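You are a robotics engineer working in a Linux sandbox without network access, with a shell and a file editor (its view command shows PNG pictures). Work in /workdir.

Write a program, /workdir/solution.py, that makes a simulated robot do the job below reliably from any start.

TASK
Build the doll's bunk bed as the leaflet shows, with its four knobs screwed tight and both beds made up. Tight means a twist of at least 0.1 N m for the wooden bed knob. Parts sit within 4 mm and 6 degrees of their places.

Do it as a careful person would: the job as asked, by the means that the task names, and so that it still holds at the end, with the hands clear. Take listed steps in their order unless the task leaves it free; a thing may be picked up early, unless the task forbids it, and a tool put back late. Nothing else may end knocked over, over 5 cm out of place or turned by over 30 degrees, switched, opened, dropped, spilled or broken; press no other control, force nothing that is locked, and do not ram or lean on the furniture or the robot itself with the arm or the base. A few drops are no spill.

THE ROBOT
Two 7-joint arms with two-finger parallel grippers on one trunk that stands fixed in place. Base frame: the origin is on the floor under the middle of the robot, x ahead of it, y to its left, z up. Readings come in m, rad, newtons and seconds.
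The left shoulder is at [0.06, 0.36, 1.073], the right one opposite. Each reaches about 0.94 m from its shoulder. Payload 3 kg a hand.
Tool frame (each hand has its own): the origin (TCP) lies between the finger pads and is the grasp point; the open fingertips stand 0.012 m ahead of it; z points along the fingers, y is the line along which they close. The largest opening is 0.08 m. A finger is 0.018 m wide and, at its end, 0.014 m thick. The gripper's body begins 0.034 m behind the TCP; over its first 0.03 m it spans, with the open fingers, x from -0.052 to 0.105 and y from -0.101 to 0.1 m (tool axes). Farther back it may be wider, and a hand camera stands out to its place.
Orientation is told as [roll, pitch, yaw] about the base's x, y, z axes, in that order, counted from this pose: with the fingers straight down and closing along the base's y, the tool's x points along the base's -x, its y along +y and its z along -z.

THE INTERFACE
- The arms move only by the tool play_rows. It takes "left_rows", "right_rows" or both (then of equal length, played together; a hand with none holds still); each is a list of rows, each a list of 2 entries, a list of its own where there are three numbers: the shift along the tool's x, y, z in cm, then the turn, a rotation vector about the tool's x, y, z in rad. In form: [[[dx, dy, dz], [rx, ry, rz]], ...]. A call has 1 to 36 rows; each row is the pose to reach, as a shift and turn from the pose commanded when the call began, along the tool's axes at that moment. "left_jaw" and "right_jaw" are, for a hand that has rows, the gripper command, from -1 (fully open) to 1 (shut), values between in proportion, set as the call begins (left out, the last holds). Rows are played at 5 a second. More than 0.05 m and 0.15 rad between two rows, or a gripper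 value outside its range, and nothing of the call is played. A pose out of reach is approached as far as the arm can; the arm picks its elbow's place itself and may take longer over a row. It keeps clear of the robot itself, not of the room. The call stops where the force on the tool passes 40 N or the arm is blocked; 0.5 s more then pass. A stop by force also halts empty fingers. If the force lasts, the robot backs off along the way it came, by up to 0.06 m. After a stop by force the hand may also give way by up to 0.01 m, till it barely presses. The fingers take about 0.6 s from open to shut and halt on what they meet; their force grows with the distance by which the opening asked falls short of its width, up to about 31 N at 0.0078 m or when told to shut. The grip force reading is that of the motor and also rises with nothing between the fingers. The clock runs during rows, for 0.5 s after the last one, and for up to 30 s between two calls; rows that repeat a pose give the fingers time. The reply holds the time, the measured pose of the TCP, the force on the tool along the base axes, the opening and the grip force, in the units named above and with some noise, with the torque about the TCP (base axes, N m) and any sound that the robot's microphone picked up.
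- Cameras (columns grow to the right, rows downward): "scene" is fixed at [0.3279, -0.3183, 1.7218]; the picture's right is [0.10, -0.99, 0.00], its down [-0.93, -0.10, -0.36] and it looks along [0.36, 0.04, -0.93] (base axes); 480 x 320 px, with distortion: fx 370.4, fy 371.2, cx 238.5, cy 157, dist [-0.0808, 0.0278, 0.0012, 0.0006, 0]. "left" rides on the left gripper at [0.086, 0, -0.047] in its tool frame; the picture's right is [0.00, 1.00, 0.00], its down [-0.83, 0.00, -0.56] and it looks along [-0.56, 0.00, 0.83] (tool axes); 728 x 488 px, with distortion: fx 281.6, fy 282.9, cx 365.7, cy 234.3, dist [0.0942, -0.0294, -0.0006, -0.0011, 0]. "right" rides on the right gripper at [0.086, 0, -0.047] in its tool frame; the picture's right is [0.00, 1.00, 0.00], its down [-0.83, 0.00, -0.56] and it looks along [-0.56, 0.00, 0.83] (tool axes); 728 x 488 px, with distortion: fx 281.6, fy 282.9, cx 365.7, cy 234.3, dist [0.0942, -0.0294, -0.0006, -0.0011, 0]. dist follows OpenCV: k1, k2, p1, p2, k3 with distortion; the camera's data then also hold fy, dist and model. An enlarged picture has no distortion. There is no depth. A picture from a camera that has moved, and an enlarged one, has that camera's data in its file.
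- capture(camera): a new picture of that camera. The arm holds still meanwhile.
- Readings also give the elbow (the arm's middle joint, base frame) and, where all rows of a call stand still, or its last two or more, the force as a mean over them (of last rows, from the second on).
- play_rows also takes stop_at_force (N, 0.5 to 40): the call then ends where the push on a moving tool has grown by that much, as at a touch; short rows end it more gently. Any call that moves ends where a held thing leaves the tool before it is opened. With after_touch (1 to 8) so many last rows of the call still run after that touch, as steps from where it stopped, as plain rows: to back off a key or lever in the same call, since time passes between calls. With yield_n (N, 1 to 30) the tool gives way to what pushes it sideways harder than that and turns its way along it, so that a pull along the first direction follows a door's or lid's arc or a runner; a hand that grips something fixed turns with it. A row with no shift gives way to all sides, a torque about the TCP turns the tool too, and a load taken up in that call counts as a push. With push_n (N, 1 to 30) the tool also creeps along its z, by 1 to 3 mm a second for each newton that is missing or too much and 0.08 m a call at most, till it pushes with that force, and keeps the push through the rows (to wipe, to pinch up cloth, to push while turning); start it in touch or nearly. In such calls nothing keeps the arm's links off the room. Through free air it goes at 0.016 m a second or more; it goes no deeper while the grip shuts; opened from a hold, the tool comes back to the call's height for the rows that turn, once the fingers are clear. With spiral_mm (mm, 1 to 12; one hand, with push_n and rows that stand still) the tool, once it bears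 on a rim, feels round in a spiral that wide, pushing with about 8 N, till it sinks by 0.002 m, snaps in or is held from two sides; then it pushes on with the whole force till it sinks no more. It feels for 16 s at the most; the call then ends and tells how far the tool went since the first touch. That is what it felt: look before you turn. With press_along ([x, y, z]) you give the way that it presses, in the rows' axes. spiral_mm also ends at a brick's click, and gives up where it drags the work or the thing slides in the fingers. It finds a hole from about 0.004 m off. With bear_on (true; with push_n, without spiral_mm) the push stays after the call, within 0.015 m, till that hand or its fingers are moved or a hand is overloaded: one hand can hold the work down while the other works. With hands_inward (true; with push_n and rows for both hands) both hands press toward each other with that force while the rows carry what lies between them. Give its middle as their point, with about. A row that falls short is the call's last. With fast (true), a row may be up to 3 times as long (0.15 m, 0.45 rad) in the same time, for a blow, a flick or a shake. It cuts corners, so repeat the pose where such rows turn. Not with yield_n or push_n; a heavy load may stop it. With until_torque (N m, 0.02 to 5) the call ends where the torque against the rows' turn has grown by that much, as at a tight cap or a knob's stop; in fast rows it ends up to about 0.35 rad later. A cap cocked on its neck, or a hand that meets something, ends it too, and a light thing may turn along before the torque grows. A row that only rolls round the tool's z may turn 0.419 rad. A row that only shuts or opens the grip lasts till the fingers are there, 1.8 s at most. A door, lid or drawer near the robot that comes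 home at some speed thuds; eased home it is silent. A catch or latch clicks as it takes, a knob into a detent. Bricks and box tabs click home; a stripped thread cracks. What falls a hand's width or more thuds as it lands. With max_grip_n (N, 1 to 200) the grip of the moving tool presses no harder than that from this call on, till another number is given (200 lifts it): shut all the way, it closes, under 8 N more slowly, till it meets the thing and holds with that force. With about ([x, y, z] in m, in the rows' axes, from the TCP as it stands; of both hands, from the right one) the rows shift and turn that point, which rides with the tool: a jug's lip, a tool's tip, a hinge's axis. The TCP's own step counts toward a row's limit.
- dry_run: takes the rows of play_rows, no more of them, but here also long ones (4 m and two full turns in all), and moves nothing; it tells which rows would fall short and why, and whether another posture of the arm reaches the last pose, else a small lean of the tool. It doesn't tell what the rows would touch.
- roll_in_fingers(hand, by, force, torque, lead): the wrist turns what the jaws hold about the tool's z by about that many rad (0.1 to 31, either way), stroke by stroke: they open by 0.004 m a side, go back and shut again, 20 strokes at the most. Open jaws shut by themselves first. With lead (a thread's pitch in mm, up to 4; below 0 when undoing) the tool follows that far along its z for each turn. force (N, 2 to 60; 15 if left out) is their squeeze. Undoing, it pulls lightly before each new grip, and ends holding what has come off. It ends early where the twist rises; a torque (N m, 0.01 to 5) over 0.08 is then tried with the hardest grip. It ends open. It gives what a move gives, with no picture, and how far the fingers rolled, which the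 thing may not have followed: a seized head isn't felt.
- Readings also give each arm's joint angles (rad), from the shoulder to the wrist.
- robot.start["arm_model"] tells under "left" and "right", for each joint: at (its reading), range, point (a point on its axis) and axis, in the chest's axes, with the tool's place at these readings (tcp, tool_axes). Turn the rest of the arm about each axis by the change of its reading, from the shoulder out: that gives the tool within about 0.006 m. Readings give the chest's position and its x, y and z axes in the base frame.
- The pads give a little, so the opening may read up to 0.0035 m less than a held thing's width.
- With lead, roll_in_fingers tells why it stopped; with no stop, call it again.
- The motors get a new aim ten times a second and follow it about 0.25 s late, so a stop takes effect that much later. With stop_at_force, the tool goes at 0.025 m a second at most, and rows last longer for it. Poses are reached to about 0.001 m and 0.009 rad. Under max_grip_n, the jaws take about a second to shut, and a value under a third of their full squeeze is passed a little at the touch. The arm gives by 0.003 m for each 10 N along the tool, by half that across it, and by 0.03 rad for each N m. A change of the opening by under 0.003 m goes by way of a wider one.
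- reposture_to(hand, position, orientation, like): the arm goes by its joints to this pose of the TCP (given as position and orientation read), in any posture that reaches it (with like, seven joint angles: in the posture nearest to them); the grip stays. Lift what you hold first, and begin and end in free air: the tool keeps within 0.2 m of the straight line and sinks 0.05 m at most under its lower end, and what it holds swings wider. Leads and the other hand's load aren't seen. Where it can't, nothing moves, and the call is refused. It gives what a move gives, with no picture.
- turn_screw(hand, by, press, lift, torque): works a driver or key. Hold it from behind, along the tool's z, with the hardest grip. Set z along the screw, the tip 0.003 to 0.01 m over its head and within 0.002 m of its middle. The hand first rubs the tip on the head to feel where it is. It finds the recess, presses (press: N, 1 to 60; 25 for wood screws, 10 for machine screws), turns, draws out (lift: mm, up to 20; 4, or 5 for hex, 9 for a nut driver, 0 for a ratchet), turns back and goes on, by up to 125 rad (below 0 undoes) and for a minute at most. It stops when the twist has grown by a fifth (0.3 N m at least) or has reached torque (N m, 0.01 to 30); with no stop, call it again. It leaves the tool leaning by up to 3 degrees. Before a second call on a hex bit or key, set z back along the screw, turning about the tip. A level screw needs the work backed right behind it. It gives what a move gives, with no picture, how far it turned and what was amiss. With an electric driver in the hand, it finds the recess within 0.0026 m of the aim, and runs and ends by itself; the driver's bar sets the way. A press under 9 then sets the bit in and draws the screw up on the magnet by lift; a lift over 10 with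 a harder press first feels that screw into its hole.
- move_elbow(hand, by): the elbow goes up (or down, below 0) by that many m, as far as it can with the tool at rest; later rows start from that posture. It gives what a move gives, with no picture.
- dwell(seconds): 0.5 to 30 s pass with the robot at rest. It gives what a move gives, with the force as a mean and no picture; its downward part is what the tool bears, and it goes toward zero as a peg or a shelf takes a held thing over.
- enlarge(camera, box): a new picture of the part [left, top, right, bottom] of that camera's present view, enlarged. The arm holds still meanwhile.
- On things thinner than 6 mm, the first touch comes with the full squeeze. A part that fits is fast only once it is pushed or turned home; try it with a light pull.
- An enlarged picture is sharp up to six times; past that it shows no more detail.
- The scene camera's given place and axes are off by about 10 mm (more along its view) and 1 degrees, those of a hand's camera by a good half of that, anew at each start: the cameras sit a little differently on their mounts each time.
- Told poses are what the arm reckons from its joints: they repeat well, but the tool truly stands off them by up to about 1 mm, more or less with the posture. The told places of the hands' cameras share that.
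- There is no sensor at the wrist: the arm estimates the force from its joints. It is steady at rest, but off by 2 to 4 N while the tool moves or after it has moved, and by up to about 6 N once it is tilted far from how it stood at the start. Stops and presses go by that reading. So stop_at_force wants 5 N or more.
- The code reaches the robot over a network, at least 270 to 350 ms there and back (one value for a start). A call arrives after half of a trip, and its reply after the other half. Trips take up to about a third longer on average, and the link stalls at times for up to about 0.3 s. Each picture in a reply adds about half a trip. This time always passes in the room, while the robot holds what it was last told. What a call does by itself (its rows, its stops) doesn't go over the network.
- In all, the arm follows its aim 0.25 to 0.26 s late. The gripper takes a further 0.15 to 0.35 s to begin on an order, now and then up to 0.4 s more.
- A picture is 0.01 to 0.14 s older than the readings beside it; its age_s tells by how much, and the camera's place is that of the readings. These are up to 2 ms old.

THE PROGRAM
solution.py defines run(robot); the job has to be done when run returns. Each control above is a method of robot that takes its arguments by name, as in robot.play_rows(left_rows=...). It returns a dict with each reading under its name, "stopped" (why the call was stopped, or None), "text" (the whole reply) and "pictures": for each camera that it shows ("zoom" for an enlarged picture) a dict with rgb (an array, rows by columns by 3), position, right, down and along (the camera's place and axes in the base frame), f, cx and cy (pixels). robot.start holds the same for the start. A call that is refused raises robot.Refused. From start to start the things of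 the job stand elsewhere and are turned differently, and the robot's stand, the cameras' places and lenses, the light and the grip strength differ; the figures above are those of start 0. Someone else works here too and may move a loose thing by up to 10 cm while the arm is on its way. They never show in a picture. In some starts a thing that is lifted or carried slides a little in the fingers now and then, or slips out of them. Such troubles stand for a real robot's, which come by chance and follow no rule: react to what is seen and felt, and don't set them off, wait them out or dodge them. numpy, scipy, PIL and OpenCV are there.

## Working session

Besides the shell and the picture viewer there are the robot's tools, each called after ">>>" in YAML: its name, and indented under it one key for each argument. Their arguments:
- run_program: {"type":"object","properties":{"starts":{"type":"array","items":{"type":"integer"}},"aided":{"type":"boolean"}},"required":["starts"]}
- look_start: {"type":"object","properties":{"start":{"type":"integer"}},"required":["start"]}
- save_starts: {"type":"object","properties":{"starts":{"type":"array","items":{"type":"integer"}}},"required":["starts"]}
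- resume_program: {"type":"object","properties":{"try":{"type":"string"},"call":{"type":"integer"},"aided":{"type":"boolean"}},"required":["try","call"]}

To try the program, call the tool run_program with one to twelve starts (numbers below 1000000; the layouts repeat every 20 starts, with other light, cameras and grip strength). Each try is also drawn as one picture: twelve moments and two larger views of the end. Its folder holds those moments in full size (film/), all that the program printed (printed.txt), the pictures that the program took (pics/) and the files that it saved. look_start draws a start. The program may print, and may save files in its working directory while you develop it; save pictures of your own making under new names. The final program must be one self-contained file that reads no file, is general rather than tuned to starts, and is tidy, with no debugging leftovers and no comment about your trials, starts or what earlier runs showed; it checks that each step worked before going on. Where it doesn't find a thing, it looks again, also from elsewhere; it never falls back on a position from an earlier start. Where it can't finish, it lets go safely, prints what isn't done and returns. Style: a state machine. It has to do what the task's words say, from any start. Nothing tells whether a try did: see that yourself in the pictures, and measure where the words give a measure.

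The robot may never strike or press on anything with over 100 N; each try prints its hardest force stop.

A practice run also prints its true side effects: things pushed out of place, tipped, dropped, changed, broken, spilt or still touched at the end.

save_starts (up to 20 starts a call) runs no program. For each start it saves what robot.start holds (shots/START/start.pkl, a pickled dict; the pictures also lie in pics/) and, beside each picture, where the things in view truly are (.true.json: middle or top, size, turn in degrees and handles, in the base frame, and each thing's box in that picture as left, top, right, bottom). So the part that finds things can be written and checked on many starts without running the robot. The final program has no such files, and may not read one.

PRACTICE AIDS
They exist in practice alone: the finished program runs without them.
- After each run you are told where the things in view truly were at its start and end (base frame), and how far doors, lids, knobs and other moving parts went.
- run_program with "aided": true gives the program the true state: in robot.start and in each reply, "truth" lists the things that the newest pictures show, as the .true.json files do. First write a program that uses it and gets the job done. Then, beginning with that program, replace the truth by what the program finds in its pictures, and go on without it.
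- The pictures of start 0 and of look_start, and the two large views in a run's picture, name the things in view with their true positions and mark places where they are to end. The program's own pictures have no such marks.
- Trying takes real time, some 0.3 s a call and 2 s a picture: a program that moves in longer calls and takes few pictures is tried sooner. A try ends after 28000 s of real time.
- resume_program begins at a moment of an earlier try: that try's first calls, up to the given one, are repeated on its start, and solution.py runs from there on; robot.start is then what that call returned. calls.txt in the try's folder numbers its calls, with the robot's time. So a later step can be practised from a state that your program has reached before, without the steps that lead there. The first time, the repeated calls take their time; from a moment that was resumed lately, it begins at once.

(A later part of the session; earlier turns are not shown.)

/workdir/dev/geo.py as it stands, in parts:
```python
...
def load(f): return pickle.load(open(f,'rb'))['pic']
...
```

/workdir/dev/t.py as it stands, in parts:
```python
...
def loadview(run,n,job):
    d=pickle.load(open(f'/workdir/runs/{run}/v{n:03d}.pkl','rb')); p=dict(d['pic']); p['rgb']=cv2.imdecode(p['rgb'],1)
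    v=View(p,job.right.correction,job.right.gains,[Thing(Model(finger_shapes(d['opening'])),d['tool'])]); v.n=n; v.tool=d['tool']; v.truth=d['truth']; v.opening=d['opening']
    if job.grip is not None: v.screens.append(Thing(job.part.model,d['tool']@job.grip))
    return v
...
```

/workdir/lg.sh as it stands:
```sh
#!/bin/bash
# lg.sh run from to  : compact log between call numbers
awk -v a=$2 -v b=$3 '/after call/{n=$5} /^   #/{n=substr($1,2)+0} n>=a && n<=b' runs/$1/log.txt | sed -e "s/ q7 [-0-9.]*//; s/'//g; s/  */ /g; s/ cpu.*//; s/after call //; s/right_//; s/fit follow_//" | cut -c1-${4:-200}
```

```bash
cd /workdir && ./lg.sh 019_start35 16 100 190
```

```text
== choose 16 step mattress/15
== approach 16 step mattress/15
 #17 t=53.3 r 20 {jaw: -0.95} [200.7 -14.1 77. ] wr 76 w 80.0 g 0.1 F [-0.5, -1.5, 1.0] Tz 0.12 
 #18 t=55.1 r 5 {jaw: -0.95} [226.6 -15.4 61.5] wr 93 w 80.0 g 0.1 F [0.3, -1.1, 0.3] Tz 0.01 
 part mattress v[19] sup 0.98 [226.5 -16.1 0.1 0. 0. -0.1] moved [-0.2 -0.3 0. 0. 0. -0.3]
== grasp 19 step mattress/15
 #20 t=56.6 r 1 {} [226.3 -15.8 51.7] wr 93 w 80.0 g 0.2 F [0.2, -1.1, 0.7] Tz -0.02 
 #21 t=59.1 r 8 {stop_at_force: 8} [227.3 -15.9 22.8] wr 92 w 80.0 g 0.0 F [0.3, -1.2, 0.9] Tz 0.24 
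 #22 t=62.1 r 1 {max_grip_n: 10, jaw: 1.0} [227.5 -16.3 22.7] wr 92 w 55.8 g 9.3 F [0.3, -1.1, 0.8] Tz 0.19 
 #23 t=63.7 r 4 {} [227. -16.4 52.6] wr 92 w 55.8 g 9.3 F [0.4, -1.6, 0.6] Tz 0.04 
== carry 23 step mattress/15
 #24 t=66.6 r 10 {} [ 2.5 -16.6 78.2] wr 78 w 41.5 g 0.1 F [-0.4, -1.5, 0.2] Tz 0.04 stopped in row 10 (right hand): the held thing left the tool; the commanded pose is now the measured one 
TROUBLE the right hand did not arrive: stopped in row 10 (right hand): the held thing left the tool; the commanded pose is now the measured one
== recover 24 step mattress/15
TROUBLE the mattress slipped out of the fingers
== recover 24 step mattress/15
 #25 t=67.6 l 1 {left_jaw: -1.0} [-685.6 265.4 373.9] wr 28 w 80.0 g 0.0 F [0.2, -0.4, 0.2] Tz 0.12 
 #26 t=68.7 l 1 {} [-685.7 265.4 373.9] wr 28 w 80.0 g 0.0 F [0.4, -0.4, 0.0] Tz 0.12 
 #27 t=69.9 r 1 {jaw: 0.62} [ 2. -16.3 78.4] wr 78 w 15.0 g 0.1 F [-0.4, -0.7, 0.6] Tz 0.13 
 #28 t=70.9 r 1 {} [ 2. -16.3 78.4] wr 78 w 15.0 g 0.1 F [-0.4, -0.8, 0.6] Tz 0.16 
 #29 t=72.0 l 1 {} [-685.7 265.4 373.9] wr 28 w 80.0 g 0.1 F [0.7, -0.6, 0.5] Tz 0.1 
== survey 29 step mattress/15
 #30 t=76.0 r 16 {} [-228.1 -10.5 302.3] wr -35 w 15.0 g 0.1 F [-0.5, -0.6, -0.2] Tz 0.06 
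 #32 t=78.9 r 8 {} [ 1.6 -12.4 301.7] wr -13 w 15.0 g 0.1 F [0.9, -1.4, 1.4] Tz 0.09 
 #34 t=81.7 r 7 {} [190.9 -11.9 302.2] wr 1 w 15.0 g 0.1 F [0.2, -1.6, 0.2] Tz -0.07 
 bed lower frame v[31, 33, 35] sup 0.92 [ 1.7 29.6 0.2 0. 0. -0.2] moved [ 0. 0.2 0.1 0. 0. -0. ]
 part upper frame v[31, 33, 35] sup 0.92 [262.5 94.6 0.1 0. 0. -0.1] moved [0.1 0.2 0. 0. 0. 0. ]
 part mattress v[31, 33, 35] sup 0.84 [ 226.5 -111. 0.1 0. 0. -0.2] moved [ 0.1 -0.1 0. 0. 0. -0.1]
 part blue pillow v[31, 33, 35] sup 0.91 [354. -15.8 0.1 0. 0. 179.4] moved [-0.6 0.2 0. 0. 0. -0.2]
 part purple pillow v[31, 33, 35] sup 0.84 [ 352.9 -111.2 0.1 0. 0. 179. ] moved [-0.1 -0.1 0. 0. 0. 0.4]
 part guard rail v[31, 33, 35] sup 0.96 [-173.6 -79.9 2.1 0. 0. 179.9] moved [-0. -0.5 0. 0. 0. 0. ]
 part post v[31, 33, 35] sup 0.95 [-278.5 116. 2.1 0. 0. -0.9] moved [-0. 0.6 0. 0. 0. -0.4]
 part post v[31, 33, 35] sup 0.90 [-158.1 114.7 2.1 0. 0. -2.8] moved [ 0.1 -0. 0. 0. 0. -0. ]
 part post v[31, 33, 35] sup 0.95 [-218.2 115.6 2.1 0. 0. -0.9] moved [0.1 0.5 0. 0. 0. 0.7]
 part post v[31, 33, 35] sup 0.93 [-339.1 116.4 2.1 0. 0. 5.6] moved [-0.2 0.6 0. 0. 0. -1.9]
 part ladder v[31, 33, 35] sup 0.92 [-309.2 -84.6 0.1 0. 0. 0.2] moved [0.3 0.4 0. 0. 0. 0.5]
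 part knob v[31, 33, 35] sup 0.92 [-158.3 44.6 0.1 0. 0. 13.4] moved [ 0.1 -0.3 0. 0. 0. -0.2]
 part knob v[31, 33, 35] sup 0.94 [-218.7 45.2 0.1 0. 0. -0.9] moved [-0. 0.1 0. 0. 0. 0.1]
 part knob v[31, 33, 35] sup 0.91 [-338.7 45.8 0.1 0. 0. -2. ] moved [ 0.2 0.1 0. 0. 0. -0.1]
 part knob v[31, 33, 35] sup 0.87 [-278.6 45.4 0.1 0. 0. -0.4] moved [0.2 0.3 0. 0. 0. 0. ]
 match mattress 0.7 0.84 [ 226.5 -111. 0.1 0. 0. -0.2]
 part mattress v[31, 33, 35] sup 0.84 [ 226.5 -111. 0.1 0. 0. -0.2] moved [-0. 0. 0. 0. 0. -0.]
 match mattress 0.68 0.79 [ 79.9 -76.7 0.1 0. 0. 3.7]
 part mattress v[31, 33, 35] sup 0.79 [ 79.9 -76.7 0.1 0. 0. 3.6] moved [-0. -0. 0. 0. 0. -0.]
 match purple pillow 0.67 0.83 [ 352.9 -111.2 0.1 0. 0. 178.3]
 part purple pillow v[31, 33, 35] sup 0.84 [ 352.9 -111.2 0.1 0. 0. 178.9] moved [-0. 0. 0. 0. 0. 0.6]
== choose 35 step mattress/15
== approach 35 step mattress/15
 #36 t=90.2 r 16 {jaw: -0.95} [ 80.1 -76.6 79.5] wr 91 w 77.5 g 0.1 F [0.4, -1.4, -0.1] Tz -0.01 
 part mattress v[37] sup 0.62 [ 79.3 -73. 0.1 0. 0. 6.4] moved [-0.4 3.8 0. 0. 0. 2.7]
== grasp 37 step mattress/15
 #38 t=91.8 r 1 {} [ 79.8 -72.6 70.1] wr 93 w 77.5 g 0.1 F [0.7, -1.3, 0.8] Tz -0.02 
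 #39 t=95.0 r 12 {stop_at_force: 8} [ 78.8 -73. 25.2] wr 93 w 77.5 g 0.1 F [0.2, -1.8, 1.5] Tz 0.14 
 #40 t=97.7 r 1 {max_grip_n: 10, jaw: 1.0} [ 78.8 -72.8 24.8] wr 93 w 56.3 g 8.0 F [0.3, -1.7, 1.2] Tz 0.17 
 #41 t=99.3 r 4 {} [ 78.7 -73.3 54.3] wr 93 w 56.3 g 7.8 F [-0.5, -1.3, 0.1] Tz 0.06 
== carry 41 step mattress/15
 #42 t=101.6 r 7 {} [ 1. -15. 73.8] wr 78 w 56.3 g 7.6 F [-0.4, -1.5, 0.3] Tz 0.06 
== align 42 step mattress/15
 TRUE held doll mattress off in tool [ -1.1 -0.5 -11.9] tilt 172 yaw -46.0
 held mattress v[43] sup 0.98 [ 3.5 -14.9 61. -0.2 -8.2 -1.3] slid [ 0.4 -0.2 -11.7] [-0.1 8.6 1.3]
 bed lower frame v[43] sup 0.90 [ 2.2 28.8 0.1 0. 0. -0.2] moved [ 0.5 -0.8 -0. 0. 0. -0.1]
 #44 t=104.5 r 3 {} [ 1.5 28.1 73.4] wr 77 w 56.3 g 7.3 F [-0.1, -1.2, 0.0] Tz -0.06 
 #45 t=106.5 r 6 {stop_at_force: 8} [ 1.7 29.3 51.4] wr 76 w 56.3 g 7.2 F [0.1, -0.6, -0.2] Tz 0.19 
 TRUE held doll mattress off in tool [-1.2 -0.6 0.5] tilt 180 yaw -46.0
 held mattress v[46] sup 0.98 [ 2.5 29.3 38.3 0.2 0.2 -0.8] slid [0.2 0.2 0. ] [-0. 0. 0.2]
== seat 46 step mattress/15
 #47 t=109.0 r 6 {stop_at_force: 6} [ 2.3 28.8 45.1] wr 77 w 56.3 g 8.0 F [0.1, -0.4, -0.1] Tz 0.15 stopped in row 5 (right hand): the force on the tool changed by as much as was asked; the 
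TROUBLE the mattress does not go in
== recover 47 step mattress/15
 #48 t=110.8 r 5 {} [ 1.8 28.2 77.7] wr 77 w 56.3 g 7.5 F [-0.1, -0.8, -1.4] Tz 0.06 
== survey 48 step mattress/15
 #49 t=115.3 r 18 {} [-229.5 -12.8 301.7] wr -35 w 56.0 g 8.1 F [0.8, -1.2, -0.3] Tz -0.06 
 TRUE held doll mattress off in tool [-0.6 1.4 -0.1] tilt 156 yaw -136.0
 #51 t=118.2 r 8 {} [ 2.3 -11.2 302.4] wr -13 w 56.0 g 7.5 F [-0.2, -1.9, -0.1] Tz -0.07 
 TRUE held doll mattress off in tool [-1. 1.9 -0.5] tilt 155 yaw -136.0
 #53 t=121.1 r 7 {} [191.2 -12.3 302. ] wr 1 w 56.0 g 7.6 F [0.3, -2.7, 0.6] Tz 0.03 
 TRUE held doll mattress off in tool [-1.6 0.6 -0. ] tilt 155 yaw -136.0
 bed lower frame v[50, 52, 54] sup 0.94 [ 2. 29.8 0.2 0. 0. -0.2] moved [-0.2 0.9 0.1 0. 0. 0. ]
 part upper frame v[50, 52, 54] sup 0.93 [262.8 94.3 0.1 0. 0. -0.1] moved [ 0.3 -0.3 0. 0. 0. 0. ]
 part blue pillow v[50, 52, 54] sup 0.90 [354. -15.9 0.1 0. 0. 179.4] moved [0. 0.1 0. 0. 0. 0. ]
 part guard rail v[50, 52, 54] sup 0.90 [-173.6 -79.9 2.1 0. 0. 179.6] moved [-0. 0.1 0. 0. 0. -0.3]
 part post v[50, 52, 54] sup 0.87 [-279.1 115.7 2.1 0. 0. -1.3] moved [-0.5 -0.3 0. 0. 0. -0.4]
 part post v[50, 52, 54] sup 0.92 [-158.6 114.9 2.1 0. 0. -2.6] moved [-0.5 0.1 0. 0. 0. 0.2]
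 part post v[50, 52, 54] sup 0.82 [-218.8 115.3 2.1 0. 0. -1.3] moved [-0.5 -0.3 0. 0. 0. -0.4]
 part post v[50, 52, 54] sup 0.95 [-339.7 116.2 2.1 0. 0. 4.4] moved [-0.6 -0.1 0. 0. 0. -1.2]
 part ladder v[50, 52, 54] sup 0.64 [-309.1 -84.6 0.1 0. 0. 0. ] moved [ 0.1 0. 0. 0. 0. -0.2]
 part knob v[50, 52, 54] sup 0.87 [-158.3 45.4 0.1 0. 0. 13.4] moved [ 0.2 0.8 0. 0. 0. -0.1]
 part knob v[50, 52, 54] sup 0.90 [-218.7 45.3 0.1 0. 0. -0.9] moved [-0. 0.1 0. 0. 0. 0. ]
 part knob v[50, 52, 54] sup 0.89 [-339. 45.8 0.1 0. 0. -2. ] moved [-0.3 -0.1 0. 0. 0. -0. ]
 part knob v[50, 52, 54] sup 0.56 [-279. 45.6 0.1 0. 0. -0.4] moved [-0.4 0.2 0. 0. 0. 0. ]
 part mattress v[50, 52, 54] sup 0.97 [ 226.4 -111.2 0.1 0. 0. -0.1] moved [-0.1 -0.2 0. 0. 0. 0.1]
 part purple pillow v[50, 52, 54] sup 0.61 [ 352.3 -111.3 0.1 0. 0. 178.6] moved [ 0.6 0.1 0. 0. 0. -0.3]
 match purple pillow 0.46 0.61 [ 351.3 -111.1 0.1 0. 0. 175.6]
 part purple pillow v[50, 52, 54] sup 0.62 [ 351.6 -111.1 0.1 0. 0. 175.8] moved [-0.3 -0. 0. 0. 0. 0.3]
 match knob 0.31 0.58 [ 379.7 -163.7 0.1 0. 0. 13.2]
 match knob 0.47 0.72 [169.9 169.9 11.3 31.8 85.9 -31.8]
 part knob v[50, 52, 54] sup 0.72 [170.1 169.8 11.3 31.8 85.9 -31.8] moved [ 0. 0.1 0.2 0. 0. -0. ]
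== carry 54 step mattress/15
 #55 t=128.7 r 16 {} [ 0. -12.9 61.2] wr 78 w 56.0 g 7.1 F [0.3, 0.1, 1.6] Tz 0.06 
== align 55 step mattress/15
 TRUE held doll mattress off in tool [-0.4 0.2 0.2] tilt 179 yaw -44.0
 held mattress v[56] sup 0.98 [ 1.5 -13.1 48.2 0.3 0.2 0.4] slid [ 0.7 0.3 -0.2] [-0.1 -0. -1. ]
 bed lower frame v[56] sup 0.84 [ 2.2 28.7 -0.2 0. 0. -0.2] moved [ 0.2 -1.1 -0.3 0. 0. -0. ]
 #57 t=130.8 r 3 {} [ 1.2 27.8 61.3] wr 76 w 56.0 g 6.4 F [-0.2, -1.0, 0.4] Tz 0.18 
 #58 t=132.1 r 3 {stop_at_force: 8} [ 1.1 29.5 50.6] wr 76 w 56.0 g 7.4 F [0.4, -0.8, 0.2] Tz 0.07 
 TRUE held doll mattress off in tool [-3. -0.9 0. ] tilt 180 yaw -45.0
 held mattress v[59] sup 0.99 [ 1.7 29.8 37.7 -0.1 -0. 0.1] slid [-0.9 -0.6 0. ] [ 0. 0. -0.3]
== seat 59 step mattress/15
 #60 t=134.4 r 6 {stop_at_force: 6} [ 0.9 28.4 45. ] wr 75 w 56.0 g 6.8 F [-0.4, -1.4, 1.6] Tz 0.03 stopped in row 5 (right hand): the force on the tool changed by as much as was asked; the 
TROUBLE the mattress does not go in
== recover 60 step mattress/15
```

```bash
cd /workdir && cat > dev/sh.py <<'E'
# sh.py out cols run:n ...   raw pictures (turned upright)
import sys,pickle,cv2,numpy as np,os
ims=[]
for a in sys.argv[3:]:
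    run,n=a.split(':'); j=n.endswith('j'); n=int(n.rstrip('j'))
    if j: im=cv2.imread(f'/workdir/runs/{run}/v{n:03d}.jpg')
    else: im=cv2.imdecode(pickle.load(open(f'/workdir/runs/{run}/v{n:03d}.pkl','rb'))['pic']['rgb'],1)[::-1,::-1,::-1]
    im=cv2.resize(np.ascontiguousarray(im),(728,488)); cv2.putText(im,a,(5,18),0,0.6,(0,255,255),1); ims.append(im)
c=int(sys.argv[2])
while len(ims)%c: ims.append(ims[0]*0)
cv2.imwrite(f'/workdir/pics/{sys.argv[1]}.png',np.vstack([np.hstack(ims[i:i+c]) for i in range(0,len(ims),c)]))
E
python dev/sh.py m1 2 019_start35:19 019_start35:33 019_start35:37j 019_start35:43; for s in 27 33; do ./lg.sh 019_start$s 0 400 200 | grep -B7 -A60 -m1 "TROUBLE.*\(slipped\|left the\)" | grep -v "^ part .* v\[[0-9]*, " | head -48; echo; done
```

```text
 part post v[48] sup 0.95 [-160. 114.9 0.7 0. 0. -0.8] moved [0.4 0.3 0. 0. 0. 1.2]
== grasp 48 step post/13
 #49 t=107.8 r 1 {} [-159.5 115.1 131.3] wr -32 w 33.5 g 0.1 F [1.1, -0.8, 0.6] Tz 0.26 
 #50 t=111.0 r 12 {stop_at_force: 8} [-160. 114.6 85.3] wr -32 w 33.5 g 0.1 F [1.1, -0.8, 2.3] Tz 0.05 
 #51 t=112.4 r 1 {max_grip_n: 200, jaw: 1.0} [-159.9 114.6 85.4] wr -32 w 13.4 g 40.2 F [1.4, -0.5, 1.6] Tz 0.07 
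 #52 t=114.0 r 4 {} [-160.2 114.5 114.9] wr -32 w 5.9 g 0.1 F [2.1, -1.1, -1.3] Tz 0.23 
== carry 52 step post/13
TROUBLE the post slipped out of the fingers
== recover 52 step post/13
 #53 t=115.8 l 1 {left_jaw: -1.0} [-685.6 265. 374.2] wr 28 w 79.9 g 0.1 F [1.5, 0.0, -1.1] Tz 0.14 
 #54 t=116.8 l 1 {} [-685.7 265.1 374.1] wr 28 w 79.9 g 0.1 F [0.6, 0.1, -0.5] Tz 0.11 
 #55 t=118.3 r 1 {jaw: 0.69} [-160.1 114.6 114.9] wr -32 w 12.5 g 0.0 F [1.4, -0.2, -0.8] Tz 0.13 
 #56 t=119.3 r 1 {} [-160.1 114.6 114.9] wr -32 w 12.5 g 0.0 F [1.6, -0.1, -0.8] Tz 0.13 
 #57 t=120.3 l 1 {} [-685.6 265.9 374.4] wr 28 w 79.9 g 0.1 F [0.0, -0.5, -0.9] Tz 0.06 
== survey 57 step post/13
 #58 t=122.8 r 8 {} [-231.2 -11.1 300.8] wr -35 w 12.5 g 0.1 F [3.4, -0.2, 0.1] Tz 0.07 
 #60 t=125.7 r 8 {} [ -0.3 -11.2 299.2] wr -13 w 12.5 g 0.1 F [1.7, 0.2, 1.6] Tz 0.17 
 #62 t=128.5 r 7 {} [188.7 -10.8 300.4] wr 0 w 12.5 g 0.0 F [1.6, -0.6, 0.5] Tz 0.04 
 bed lower frame v[59, 61, 63] sup 0.92 [-0.2 29. -1.2 0. 0. -0.1] moved [ 0.1 -0.4 0.2 0. 0. 0. ]
== choose 63 step post/13
== approach 63 step post/13
 #64 t=134.3 r 13 {jaw: 0.15} [-161.8 112.6 131. ] wr -32 w 34.4 g 0.0 F [-0.1, 1.2, 1.6] Tz 0.09 
 part post v[65] sup 0.94 [-160.1 114.7 1.1 0.5 -0.5 -0.6] moved [ 0.1 0. -0. 0. 0. 0.9]
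== grasp 65 step post/13
 #66 t=135.8 r 1 {} [-160.3 114.1 120.6] wr -31 w 34.4 g 0.2 F [1.0, -0.1, 1.5] Tz 0.26 
 #67 t=138.5 r 9 {stop_at_force: 8} [-160.4 114.2 86.7] wr -31 w 34.4 g 0.1 F [2.0, -0.4, 0.0] Tz 0.14 
 #68 t=139.9 r 1 {max_grip_n: 200, jaw: 1.0} [-160.4 114.2 86.7] wr -31 w 13.2 g 39.5 F [1.6, 0.0, 0.1] Tz 0.04 
 #69 t=141.5 r 4 {} [-160.9 114. 115.5] wr -32 w 13.2 g 39.7 F [2.0, 0.4, 0.9] Tz 0.08 
== carry 69 step post/13
 #70 t=144.5 r 11 {} [ 88.8 67.3 138.5] wr -10 w 13.2 g 40.4 F [0.7, -0.1, 1.5] Tz 0.1 
== align 70 step post/13
 TRUE held bed post off in tool [-1.1 0.3 -1.1] tilt 1 yaw -45.0
 held post v[71] sup 0.94 [88.7 67.1 53.2 -0.2 -0.3 -0.4] slid [-0.1 0.5 -0.3] [-0.1 0.1 0. ]
 bed lower frame v[71] sup 0.96 [-0.3 28.9 -1.4 0. 0. 0. ] moved [-0.1 -0.1 -0.1 0. 0. 0.1]
 #72 t=146.2 r 1 {} [ 89.7 66.9 138. ] wr -10 w 13.2 g 40.1 F [1.5, -0.6, 0.1] Tz 0.18 
 #73 t=147.6 r 3 {stop_at_force: 8} [ 88.9 67.1 129.6] wr -10 w 13.2 g 39.8 F [1.4, 0.8, 1.5] Tz 0.17 
 TRUE held bed post off in tool [-0.3 -1.1 -0.7] tilt 0 yaw -45.0
 held post v[74] sup 0.96 [88.5 67. 44.2 -0. 0.1 0.1] slid [ 0.2 -0.2 0.1] [ 0. 0.2 -0. ]
 bed lower frame v[74] sup 0.97 [-0.2 29.1 -1.6 0. 0. -0.1] moved [ 0. 0.2 -0.3 0. 0. -0.1]
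== seat 74 step post/13
 #75 t=150.8 r 8 {stop_at_force: 6} [ 89.3 67.1 109.6] wr -10 w 13.2 g 40.1 F [1.9, 1.2, 2.9] Tz 0.35 stopped in row 8 (right hand): the force on the tool changed by as much as was asked; the commande
== release 75 step post/13
 #76 t=152.5 r 1 {jaw: 0.35} [ 89.3 67.1 109.6] wr -10 w 26.2 g 0.1 F [1.9, 1.4, 2.6] Tz 0.37 
 #77 t=154.5 r 6 {} [ 88.8 66.8 173.9] wr -10 w 26.2 g 0.0 F [1.0, 0.1, 0.5] Tz 0.08 
== check 77 step post/13
 bed lower frame v[78] sup 0.89 [-0.5 28.9 -1.1 0. 0. -0. ] moved [-0.3 -0.2 0.2 0. 0. 0. ]
 fit sits_right post v[78] sup 0.95 [88.5 66.9 24. -0.2 0. -0.3] moved [-0.1 0.1 0.1 -0.2 0. -0.3]
== choose 78 step post/12

== grasp 121 step upper frame/9
 #122 t=238.3 r 1 {} [235.7 60.1 45.2] wr 89 w 26.1 g 0.0 F [0.4, 0.7, 1.0] Tz 0.12 
 #123 t=240.7 r 8 {stop_at_force: 8} [236.6 60.4 17.9] wr 89 w 26.1 g 0.0 F [-0.1, -0.8, 3.4] Tz 0.1 
 #124 t=242.1 r 1 {max_grip_n: 200, jaw: 1.0} [236.9 60.4 18.2] wr 89 w 9.4 g 34.1 F [-1.8, -1.9, 3.9] Tz -0.05 
 #125 t=243.8 r 4 {} [236.2 60.3 47.2] wr 89 w 11.3 g 0.1 F [1.0, 0.3, 0.3] Tz -0.12 
== carry 125 step upper frame/9
 #126 t=244.9 r 14 {} [237.1 59.8 51.1] wr 89 w 0.0 g 24.7 F [0.0, -1.2, 3.5] Tz -0.08 stopped in row 2 (right hand): the held thing left the tool; the commanded pose is now the measured one 
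TROUBLE the right hand did not arrive: stopped in row 2 (right hand): the held thing left the tool; the commanded pose is now the measured one
== recover 126 step upper frame/9
TROUBLE the upper frame slipped out of the fingers
== recover 126 step upper frame/9
 #127 t=246.0 l 1 {left_jaw: -1.0} [-685.1 265. 373.7] wr 28 w 80.0 g 0.0 F [-1.2, 1.2, -0.1] Tz 0.09 
 #128 t=247.0 l 1 {} [-685.1 265. 373.7] wr 28 w 80.0 g 0.0 F [-1.2, 1.1, -0.4] Tz 0.09 
 #129 t=248.0 r 1 {} [235.7 60. 48.3] wr 89 w 0.0 g 25.7 F [0.5, -0.5, 0.1] Tz 0.21 
 #130 t=249.0 l 1 {} [-685.1 265. 373.7] wr 28 w 80.0 g 0.0 F [-1.1, 1.4, -0.6] Tz 0.1 
== survey 130 step upper frame/9
 #131 t=253.7 r 19 {} [189.8 -11.3 301.1] wr 0 w 0.0 g 25.0 F [-1.2, -0.7, 1.2] Tz 0.0 
 #133 t=256.5 r 7 {} [ -0.4 -11.7 301.3] wr -13 w 0.0 g 24.3 F [-1.1, -0.5, 0.5] Tz 0.03 
 #135 t=259.5 r 8 {} [-230.3 -11.5 301.2] wr -35 w 0.0 g 25.3 F [0.0, 0.4, 0.9] Tz -0.01 
 bed lower frame v[132, 134, 136] sup 0.90 [-1.1 29.6 -0.5 0. 0. 0. ] moved [-0.2 -0. 0. 0. 0. -0.1]
 match upper frame 0.67 0.92 [256.3 93.9 -0.5 0. 0. 179.1]
 match purple pillow 0.67 0.82 [ 351.2 -110.3 -0.5 0. 0. 178.1]
== choose 136 step upper frame/9
== approach 136 step upper frame/9
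 #137 t=269.2 r 18 {jaw: 0.35} [232.1 60.3 55.7] wr 88 w 26.1 g 0.0 F [0.2, 0.8, 0.1] Tz 0.08 
 part upper frame v[138] sup 0.02 [256.3 96.6 -0.5 0. 0. -4. ] moved [-0. 2.6 0. 0. 0. -3.2]
TROUBLE the upper frame is not where it was
== recover 138 step upper frame/9
 #139 t=271.2 l 1 {left_jaw: -1.0} [-685.6 265.6 373.8] wr 28 w 80.0 g 0.0 F [-0.8, 1.5, -1.0] Tz 0.02 
 #140 t=272.3 l 1 {} [-685.6 265.6 373.8] wr 28 w 80.0 g 0.1 F [-0.8, 1.6, -1.1] Tz 0.03 
 #141 t=273.7 r 1 {jaw: 0.15} [232.1 60.2 56.1] wr 88 w 33.9 g 0.0 F [0.6, 0.9, 0.4] Tz -0.02 
 #142 t=274.8 r 1 {} [232.1 60.2 56.1] wr 88 w 33.9 g 0.1 F [0.5, 0.8, 0.5] Tz -0.05 
 #143 t=275.8 l 1 {} [-685.5 265.6 373.8] wr 28 w 80.0 g 0.1 F [-0.7, 1.9, -0.9] Tz 0.02 
== survey 143 step upper frame/9
 #144 t=280.4 r 19 {} [189.6 -11.3 301.9] wr 0 w 33.9 g 0.0 F [-0.2, -1.3, 1.0] Tz -0.04 
 #146 t=283.2 r 7 {} [ -0.7 -12.6 301.5] wr -13 w 33.9 g 0.0 F [-1.4, -0.7, -0.2] Tz 0.01 
 #148 t=286.2 r 8 {} [-230.9 -11.2 301.9] wr -35 w 33.9 g 0.0 F [-0.5, -1.1, 1.0] Tz -0.05 
 bed lower frame v[145, 147, 149] sup 0.88 [-1.1 29.7 -0.5 0. 0. -0. ] moved [ 0. 0.1 0. 0. 0. -0. ]
 match upper frame 0.72 0.92 [223.9 16.8 -0.5 0. 0. -4.1]
 match purple pillow 0.69 0.84 [ 351.1 -110.3 -0.5 0. 0. 177.7]
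== choose 149 step upper frame/9
== approach 149 step upper frame/9
 #150 t=295.7 r 17 {jaw: 0.35} [221.3 -18.6 54.2] wr 88 w 26.1 g 0.1 F [0.2, 0.2, 0.5] Tz 0.05 
 part upper frame v[151] sup 0.88 [224.2 17.7 -0.5 0. 0. -3.9] moved [0.2 0.9 0. 0. 0. 0.1]
== grasp 151 step upper frame/9
 #152 t=297.7 r 1 {} [222.2 -16.9 44.8] wr 88 w 26.1 g 0.2 F [0.4, -0.4, 0.9] Tz 0.04 
 #153 t=299.9 r 7 {stop_at_force: 8} [221.2 -17.3 17. ] wr 88 w 26.1 g 0.0 F [0.3, -0.3, 1.9] Tz 0.25 
```

View /workdir/pics/m1.png

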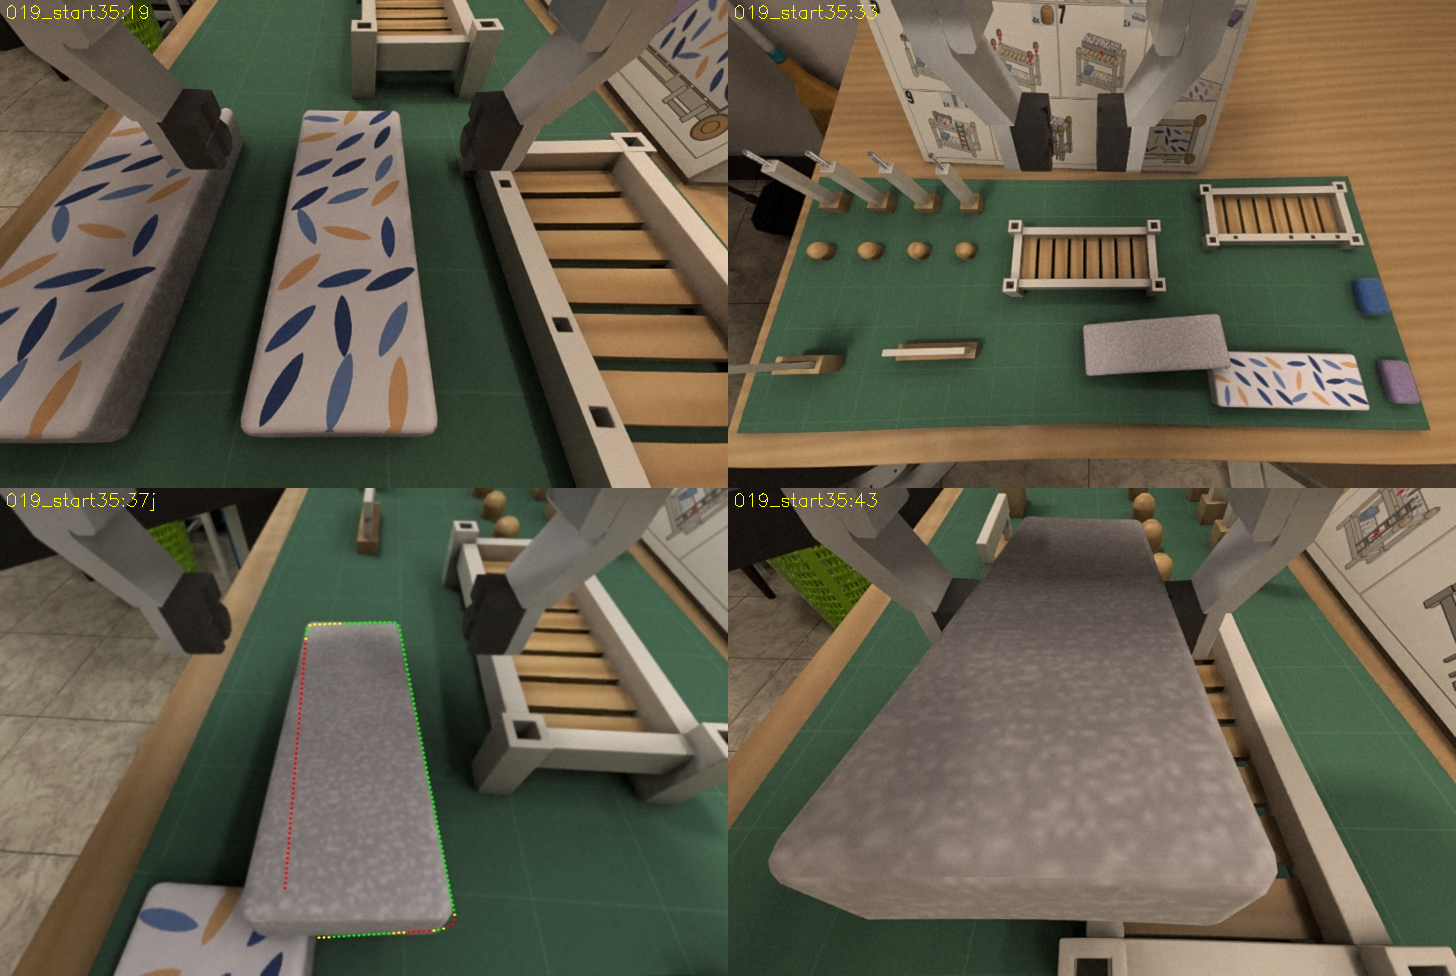

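```bash
cd /workdir && f(){ ./lg.sh $1 $2 $3 175 | grep -v "^ part .* v\[[0-9]*, \|^==\|^ match"; echo; }; grep -n "spiral_mm" runs/019*/log.txt | cut -c1-50; ./lg.sh 019_start33 0 60 175 | grep -B12 -m1 "TROUBLE" ; ./lg.sh 019_start29 0 400 175 | grep -B13 -A5 "spiral_mm" | grep -v "^=="; echo;  ./lg.sh 019_start31 0 400 175 | grep -B13 -A5 "spiral_mm"| grep -v "^=="; echo; ./lg.sh 019_start32 0 400 175 | grep -B13 -A5 "spiral_mm"| grep -v "^=="
```

```text
runs/019_start29/log.txt:207:   #101 t=206.9 r 10 
runs/019_start31/log.txt:183:   #88 t=174.8 r 10 {
runs/019_start32/log.txt:213:   #105 t=214.1 r 10 
== carry 23 step mattress/15
 #24 t=67.5 r 10 {} [ -1.6 -15.8 70.1] wr 78 w 55.8 g 8.6 F [-0.9, -1.1, -0.5] Tz 0.12 
== align 24 step mattress/15
 TRUE held doll mattress off in tool [ 0.7 -0.7 -0.1] tilt 0 yaw -45.0
 held mattress v[25] sup 0.97 [ -0.8 -15.2 47.2 0.1 0.1 0.1] slid [ 0.3 -0.7 0.7] [ 0.1 -0.1 -0. ]
 bed lower frame v[25] sup 0.92 [-0.1 29.2 -0.8 0. 0. -0. ] moved [ 0.2 -0.1 -0.3 0. 0. -0.1]
 #26 t=69.7 r 3 {} [ 0. 28.8 69.3] wr 76 w 55.8 g 9.0 F [-0.6, -0.3, -0.1] Tz 0.14 
 #27 t=71.2 r 3 {stop_at_force: 8} [-0.9 29.1 61.5] wr 76 w 55.8 g 8.8 F [-0.8, -0.1, -0.1] Tz 0.07 
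 TRUE held doll mattress off in tool [-0.2 1.1 -0.4] tilt 0 yaw -45.0
 held mattress v[28] sup 0.98 [-0.7 28.7 38.9 -0.1 0.2 0. ] slid [-0.5 1. -0.2] [-0.1 0. 0.1]
== seat 28 step mattress/15
 #29 t=74.0 r 7 {stop_at_force: 6} [ 0.1 28.9 53.1] wr 75 w 55.8 g 8.4 F [-0.8, -0.4, 0.6] Tz -0.09 stopped in row 6 (right hand): the force on the tool changed by as much as 
TROUBLE the mattress does not go in
 #94 t=191.1 r 11 {} [-88.2 -8. 138.4] wr -20 w 13.4 g 24.8 F [2.1, -0.3, -0.8] Tz -0.11 
 TRUE held bed post off in tool [0.2 0.6 2.9] tilt 0 yaw -45.0
 held post v[95] sup 0.94 [-88.1 -9.6 52.7 -0.5 0. 0. ] slid [ 0.6 -0. 0.2] [-0.2 0.5 0.1]
 bed lower frame v[95] sup 0.98 [ 0. 30.5 -0.2 0. 0. 0.1] moved [-0. 0.2 -0.1 0. 0. -0.2]
 #96 t=192.9 r 1 {} [-89.1 -6.2 138.2] wr -20 w 13.4 g 24.7 F [2.1, 0.1, -0.7] Tz 0.1 
 #97 t=194.1 r 2 {stop_at_force: 8} [-89.5 -6.5 131. ] wr -21 w 13.4 g 25.3 F [1.0, -1.1, -0.2] Tz 0.05 
 TRUE held bed post off in tool [0.1 0.9 2.3] tilt 1 yaw -45.0
 held post v[98] sup 0.97 [-88.8 -7.4 45.5 -0. -0.2 0. ] slid [ 0. -0.2 -0.2] [-0. 0.3 0. ]
 bed lower frame v[98] sup 0.98 [ 0.1 30.7 -0.2 0. 0. 0.1] moved [ 0. 0.2 -0.1 0. 0. -0. ]
 #99 t=196.7 r 8 {stop_at_force: 6} [-89.6 -6.3 128. ] wr -20 w 13.4 g 24.6 F [1.4, -1.9, -1.3] Tz -0.04 stopped in row 4 (right hand): the force on the tool changed by as muc
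 #100 t=199.5 r 10 {push_n: 9} [-88.2 -5.4 127.7] wr -20 w 13.4 g 24.9 F [1.3, -1.3, 8.4] Tz 0.04 
 #101 t=206.9 r 10 {push_n: 9, spiral_mm: 2.5} [-86.7 -8.1 111.5] wr -20 w 13.4 g 25.0 F [1.1, -2.1, 0.7] Tz -0.11 stopped in row 10 (right hand): it sank and bears again, or 
 #102 t=208.4 r 1 {jaw: 0.35} [-86.6 -8.1 111.5] wr -20 w 26.6 g 0.0 F [1.2, -2.6, -0.2] Tz -0.11 
 #103 t=210.4 r 6 {} [-86.3 -7.8 175.5] wr -20 w 26.6 g 0.0 F [0.5, -1.1, -1.3] Tz -0.07 
 bed lower frame v[104] sup 0.97 [ 1. 30.1 -0.1 0. 0. 0.6] moved [ 0.9 -0.6 -0.1 0. 0. 0.5]

 #81 t=162.7 r 19 {} [ 90.3 -7.3 138.7] wr -6 w 13.7 g 20.7 F [1.1, -1.7, -2.2] Tz 0.01 [stops so far: 1, the hardest at 40 N]
 TRUE held bed post off in tool [1. 1. 0.1] tilt 0 yaw -45.0
 held post v[82] sup 0.93 [90.5 -8.5 54. -0.4 -0.3 -0.2] slid [0.3 0.3 0.1] [-0.1 0.4 0. ]
 bed lower frame v[82] sup 0.95 [-0.5 30.1 -0.2 0. 0. -0.1] moved [-1.1 0.1 0. 0. 0. 0.1]
 #83 t=164.4 r 1 {} [ 88. -7.9 138.3] wr -6 w 13.7 g 20.7 F [1.6, -2.9, -3.1] Tz 0.0 [stops so far: 1, the hardest at 40 N]
 #84 t=165.6 r 2 {stop_at_force: 8} [ 89. -7.3 130.5] wr -6 w 13.7 g 21.4 F [1.2, -1.4, 2.1] Tz -0.11 [stops so far: 1, the hardest at 40 N]
 TRUE held bed post off in tool [ 0.1 0. -0.2] tilt 0 yaw -45.0
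 held post v[85] sup 0.96 [89.5 -7.6 46.3 -0. 0.1 0.4] slid [-0.5 -0.9 -0.4] [ 0. -0. -0.]
 bed lower frame v[85] sup 0.96 [-0.5 29.8 -0.2 0. 0. 0. ] moved [ 0. -0.2 0.1 0. 0. 0.1]
 #86 t=168.1 r 8 {stop_at_force: 6} [ 88. -7.6 124.3] wr -6 w 13.7 g 20.8 F [1.1, -1.4, -0.5] Tz -0.03 stopped in row 5 (right hand): the force on the tool changed by as much 
 #87 t=170.9 r 10 {push_n: 9} [ 88.2 -6.9 123.9] wr -6 w 13.7 g 21.1 F [0.3, -5.5, 8.9] Tz -0.15 [stops so far: 1, the hardest at 40 N]
 #88 t=174.8 r 10 {push_n: 9, spiral_mm: 2.5} [ 89.1 -6.4 109.1] wr -6 w 13.7 g 21.4 F [0.6, -3.0, 1.1] Tz 0.16 stopped in row 10 (right hand): it sank and bears again, or is 
 #89 t=176.3 r 1 {jaw: 0.35} [ 89.1 -6.4 109.1] wr -6 w 25.7 g 0.1 F [0.7, -3.2, 0.1] Tz 0.2 [stops so far: 1, the hardest at 40 N]
 #90 t=178.3 r 6 {} [ 88.7 -6.6 174.9] wr -6 w 25.7 g 0.1 F [-0.3, -4.0, 0.8] Tz 0.0 [stops so far: 1, the hardest at 40 N]
 bed lower frame v[91] sup 0.95 [ 0.2 30. -0.1 0. 0. 0.3] moved [0.7 0.2 0.1 0. 0. 0.3]

 #98 t=200.3 r 11 {} [-89.8 -8.3 136.5] wr -21 w 13.2 g 39.9 F [-1.9, 0.0, 0.5] Tz 0.02 
 TRUE held bed post off in tool [-0. -0.4 -0.4] tilt 1 yaw -45.0
 held post v[99] sup 0.90 [-90.2 -8. 51.9 -0. -0.1 -0.2] slid [-0.1 0.5 -0.2] [ 0.1 0.1 -0. ]
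 bed lower frame v[99] sup 0.97 [-0.9 28.8 -0.2 0. 0. -0.4] moved [ 0.1 -0.1 -0. 0. 0. -0.1]
 #100 t=202.7 r 1 {} [-89.9 -8.3 136.4] wr -21 w 13.2 g 39.8 F [-2.3, -0.2, 0.1] Tz 0.04 
 #101 t=203.9 r 2 {stop_at_force: 8} [-89.6 -9.4 130.7] wr -22 w 13.2 g 40.2 F [-0.1, -1.7, 0.5] Tz 0.13 
 TRUE held bed post off in tool [-0.9 -0.8 0.1] tilt 1 yaw -46.0
 held post v[102] sup 0.92 [-90. -8.6 46. 0.2 0. -0.6] slid [-0.2 -0.3 0.1] [ 0.2 -0.1 -0. ]
 bed lower frame v[102] sup 0.96 [-0.6 28.9 -0.1 0. 0. -0.5] moved [ 0.3 0.1 0. 0. 0. -0.1]
 #103 t=206.8 r 8 {stop_at_force: 6} [-89.4 -8.8 124.6] wr -22 w 13.2 g 39.6 F [-1.3, -0.3, 1.5] Tz -0.01 stopped in row 5 (right hand): the force on the tool changed by as mu
 #104 t=209.7 r 10 {push_n: 9} [-89.7 -8.3 124.5] wr -22 w 13.2 g 40.3 F [-2.5, -1.5, 8.6] Tz 0.1 
 #105 t=214.1 r 10 {push_n: 9, spiral_mm: 2.5} [-91.4 -9.3 109.5] wr -21 w 13.2 g 39.7 F [0.3, -0.4, 2.1] Tz -0.03 stopped in row 10 (right hand): it sank and bears again, or 
 #106 t=215.6 r 1 {jaw: 0.35} [-91.4 -9.3 109.5] wr -21 w 26.4 g 0.0 F [0.6, -0.7, 1.6] Tz -0.02 
 #107 t=217.7 r 6 {} [-91.9 -9.1 175.1] wr -21 w 26.4 g 0.0 F [0.6, -1.5, 0.1] Tz -0.04 
 bed lower frame v[108] sup 0.96 [-1.8 28.1 -0. 0. 0. -0.6] moved [-1.2 -0.8 0.1 0. 0. -0.1]
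```

```bash
cd /workdir && ./lg.sh 019_start31 215 400 200 | grep -v "^ part .* v\[[0-9]*, \|^ match" | head -60; for r in runs/019*; do echo $r $(grep "until_torque" $r/log.txt | sed 's/.*wr \([-0-9]*\) .*Tz \([-0-9.]*\) *\(stopped\)\?.*/\1\3/' | tr '\n' ' '); done
```

```text
 #215 t=526.3 r 1 {jaw: 0.2} [ 89.8 68. 149.4] wr -150 w 31.9 g 0.0 F [1.4, -2.8, 0.1] Tz 0.18 [stops so far: 1, the hardest at 40 N]
 #216 t=528.2 r 5 {} [ 90.2 67.1 190.1] wr -150 w 31.9 g 0.1 F [-0.3, -2.1, -0.2] Tz -0.03 [stops so far: 1, the hardest at 40 N]
== check 216 step knob/5
 bed upper frame v[217] sup 0.92 [ -0.9 31.2 114.4 0. 0. -1.4] moved [-0.2 -0.5 -0.3 0. 0. 0.1]
 fit sits_right knob v[217] sup 0.95 [ 89.8 67.7 133.2 0.1 0.1 158.6] moved [-0.4 -1. -0.1 0.1 -0. -0. ]
== choose 217 step mattress/4
== tighten_knobs 217 step mattress/4
 #218 t=533.8 r 20 {} [115.3 41.2 185.7] wr 10 w 31.9 g 0.0 F [1.4, -2.4, 0.1] Tz 0.21 [stops so far: 1, the hardest at 40 N]
 #219 t=537.0 r 12 {} [129.5 27.8 185. ] wr 90 w 31.9 g 0.1 F [-0.7, -3.2, -1.4] Tz 0.04 [stops so far: 1, the hardest at 40 N]
 #220 t=542.1 l 21 {left_jaw: 1.0} [-82.3 32.5 177.3] wr 41 w 0.0 g 16.4 F [-0.8, -0.2, 1.7] Tz -0.1 [stops so far: 1, the hardest at 40 N]
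 #221 t=545.0 l 10 {stop_at_force: 6.0} [-82.3 33.7 144.6] wr 41 w 0.0 g 16.8 F [0.0, 0.6, 1.6] Tz -0.1 stopped in row 10 (left hand): the force on the tool changed by as much as was asked; the comman
 #222 t=547.0 l 6 {push_n: 10, bear_on: True} [-82.2 33.7 144.5] wr 41 w 0.0 g 16.7 F [-1.1, 0.7, 11.1] Tz -0.11 [stops so far: 1, the hardest at 40 N]
 #223 t=549.9 r 10 {jaw: 0.05} [ 86.5 -8.9 174.7] wr 150 w 37.8 g 0.0 F [0.1, -2.2, -0.5] Tz 0.08 [stops so far: 1, the hardest at 40 N]
 bed upper frame v[224] sup 0.86 [ -0.7 32.5 114.3 0. 0. -1.5] moved [ 0.1 1.3 -0.5 0. 0. -0.1]
 #225 t=551.6 r 1 {} [ 88.1 -7.5 171.1] wr 150 w 37.8 g 0.0 F [0.0, -2.7, -1.0] Tz 0.2 [stops so far: 1, the hardest at 40 N]
 #226 t=553.6 r 6 {stop_at_force: 8} [ 86.5 -7.8 147.3] wr 150 w 37.8 g 0.1 F [0.9, -1.1, -0.8] Tz 0.13 [stops so far: 1, the hardest at 40 N]
 #227 t=555.4 r 4 {jaw: 0.2} [ 86.3 -8.2 148.8] wr 150 w 31.9 g 0.0 F [1.4, -2.5, -0.6] Tz 0.16 [stops so far: 1, the hardest at 40 N]
 #228 t=556.5 r 1 {} [ 88. -7.6 147.7] wr 150 w 31.9 g 0.1 F [-1.3, -1.5, -0.8] Tz 0.09 [stops so far: 1, the hardest at 40 N]
 #229 t=557.9 r 1 {max_grip_n: 200, jaw: 1.0} [ 87.9 -7.7 147.9] wr 150 w 21.5 g 21.1 F [-0.9, -1.7, -1.2] Tz 0.07 [stops so far: 1, the hardest at 40 N]
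 #230 t=563.5 r 22 {until_torque: 0.2} [ 87.9 -7.7 147.3] wr -150 w 21.5 g 21.2 F [2.0, -1.9, 0.8] Tz 0.16 [stops so far: 1, the hardest at 40 N]
 REFUSED play_rows was refused: row 4 steps farther than a row can; nothing moved
TROUBLE play_rows was refused: row 4 steps farther than a row can; nothing moved
== recover 231 step mattress/4
 #232 t=565.6 l 5 {} [-82.3 33.8 186. ] wr 41 w 0.0 g 16.5 F [-0.4, -0.2, 1.0] Tz -0.2 [stops so far: 1, the hardest at 40 N]
 #233 t=566.6 l 1 {} [-82.7 33.8 192.7] wr 41 w 0.0 g 16.6 F [1.1, 0.4, 0.5] Tz -0.34 [stops so far: 1, the hardest at 40 N]
 #234 t=568.0 r 1 {jaw: 0.26} [ 88. -7.8 147.3] wr -150 w 29.4 g 0.0 F [-1.4, -3.0, 0.4] Tz 0.12 [stops so far: 1, the hardest at 40 N]
 #235 t=569.8 r 5 {} [ 87.7 -7.9 189.7] wr -150 w 29.4 g 0.0 F [0.9, -3.9, 1.5] Tz 0.11 [stops so far: 1, the hardest at 40 N]
 #236 t=571.0 l 22 {} [-83.4 33.5 254. ] wr 41 w 0.0 g 17.1 F [1.3, -0.8, 0.9] Tz -0.13 [left hand out of reach, approached as far as the arm can: row 2 (row 2: the arm would meet the other arm; short
 #237 t=575.3 l 17 {} [-684.1 267.4 376. ] wr 27 w 0.0 g 16.8 F [-0.6, -1.2, 1.5] Tz -0.12 [stops so far: 1, the hardest at 40 N]
== survey 237 step mattress/4
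 #238 t=580.9 r 23 {} [-230.2 -10.8 301.1] wr -35 w 29.4 g 0.0 F [0.5, -1.7, -0.3] Tz 0.04 [stops so far: 1, the hardest at 40 N]
 #240 t=583.9 r 8 {} [ 0.4 -11.4 302.2] wr -13 w 29.4 g 0.1 F [0.2, -2.9, -1.7] Tz -0.03 [stops so far: 1, the hardest at 40 N]
 #242 t=586.6 r 7 {} [190.4 -11.3 300.5] wr 0 w 29.4 g 0.0 F [-1.5, -2.9, 0.9] Tz 0.02 [stops so far: 1, the hardest at 40 N]
 bed lower frame v[239, 241, 243] sup 0.91 [ 0.6 32.5 -0.2 0. 0. -1.6] moved [ 1.4 0. 0.1 0. 0. -0.1]
== choose 243 step mattress/4
== tighten_knobs 243 step mattress/4
 #244 t=592.3 r 16 {} [130.7 29.6 186.6] wr 90 w 29.4 g 0.0 F [0.7, -2.8, -0.7] Tz -0.01 [stops so far: 1, the hardest at 40 N]
 #245 t=597.4 l 21 {left_jaw: 1.0} [-79.4 37.4 175.5] wr 41 w 0.0 g 16.6 F [0.2, 0.5, 0.9] Tz -0.03 [stops so far: 1, the hardest at 40 N]
 #246 t=598.4 l 1 {} [-81.3 35.1 172.9] wr 40 w 0.0 g 16.1 F [0.1, -0.6, 1.1] Tz 0.01 [stops so far: 1, the hardest at 40 N]
 #247 t=601.2 l 9 {stop_at_force: 6.0} [-80.7 35. 144.3] wr 40 w 0.0 g 16.2 F [-0.9, 0.4, 1.5] Tz -0.19 stopped in row 9 (left hand): the force on the tool changed by as much as was asked; the command
 #248 t=603.2 l 6 {push_n: 10, bear_on: True} [-80. 35. 144.3] wr 40 w 0.0 g 16.9 F [-1.6, 1.0, 10.3] Tz -0.09 [stops so far: 1, the hardest at 40 N]
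 #249 t=606.0 r 10 {jaw: 0.05} [ 88.2 -8.2 174.8] wr 150 w 38.4 g 0.1 F [0.0, -2.6, 1.0] Tz 0.08 [stops so far: 1, the hardest at 40 N]
 bed upper frame v[250] sup 0.89 [ -0.2 32.4 114.3 0. 0. -1.8] moved [-0.9 -0. -0.4 0. 0. -0.1]
 #251 t=607.7 r 1 {} [ 87.8 -7.9 170.8] wr 150 w 38.4 g 0.0 F [1.4, -2.7, -1.4] Tz 0.15 [stops so far: 1, the hardest at 40 N]
 #252 t=609.8 r 6 {stop_at_force: 8} [ 87.8 -8.3 148.1] wr 150 w 38.4 g 0.1 F [-0.4, -2.1, 0.0] Tz 0.1 [stops so far: 1, the hardest at 40 N]
 #253 t=611.8 r 4 {jaw: 0.2} [ 87.7 -7.9 150.3] wr 150 w 32.4 g 0.1 F [-0.4, -2.7, 0.3] Tz -0.02 [stops so far: 1, the hardest at 40 N]
 #254 t=612.8 r 1 {} [ 87. -9.1 147.8] wr 150 w 32.4 g 0.1 F [0.6, -2.4, 0.7] Tz 0.0 [stops so far: 1, the hardest at 40 N]
 #255 t=614.2 r 1 {max_grip_n: 200, jaw: 1.0} [ 87.6 -8.6 147.7] wr 150 w 20.9 g 21.4 F [-0.8, -1.9, 0.7] Tz -0.08 [stops so far: 1, the hardest at 40 N]
 #256 t=622.3 r 22 {until_torque: 0.2} [ 87.4 -8.8 147.3] wr -150 w 20.8 g 21.0 F [0.5, -2.7, -3.2] Tz -0.01 [stops so far: 1, the hardest at 40 N]
 REFUSED play_rows was refused: row 4 steps farther than a row can; nothing moved
TROUBLE play_rows was refused: row 4 steps farther than a row can; nothing moved
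== recover 257 step mattress/4
 #258 t=623.7 l 5 {} [-81. 35.1 164.5] wr 40 w 0.0 g 16.3 F [-0.7, 1.7, 0.6] Tz -0.19 [left hand out of reach, approached as far as the arm can: row 1 (row 1: the arm would meet the other arm; short b
 #259 t=624.7 l 1 {} [-80.8 34.7 167. ] wr 40 w 0.0 g 16.3 F [-0.6, 1.7, 0.4] Tz -0.19 [left hand out of reach, approached as far as the arm can: row 1 (row 1: the arm would meet the other arm; short 
TROUBLE the left hand did not arrive: it fell short
== recover 259 step mattress/4
 #260 t=625.7 l 5 {} [-80.9 34.8 166.9] wr 40 w 0.0 g 16.4 F [-0.7, 1.6, 0.5] Tz -0.2 [left hand out of reach, approached as far as the arm can: row 1 (row 1: the arm would meet the other arm; short b
 #261 t=626.7 l 1 {} [-80.9 34.8 166.9] wr 40 w 0.0 g 16.9 F [-0.7, 1.5, 0.4] Tz -0.19 [left hand out of reach, approached as far as the arm can: row 1 (row 1: the arm would meet the other arm; short 
TROUBLE the left hand did not arrive: it fell short
== recover 261 step mattress/4
runs/019_start26 -150 -150
runs/019_start27 113stopped -150 -150 96stopped
runs/019_start28 -150 -150 18stopped 144stopped
runs/019_start29 -150 -150
runs/019_start30 -150 -150
runs/019_start31 -150 -150
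runs/019_start32 -150 -150
runs/019_start33 -150
runs/019_start34 -150 -150
runs/019_start35
runs/019_start38 -151 -150
runs/019_start39 -150 -150
```

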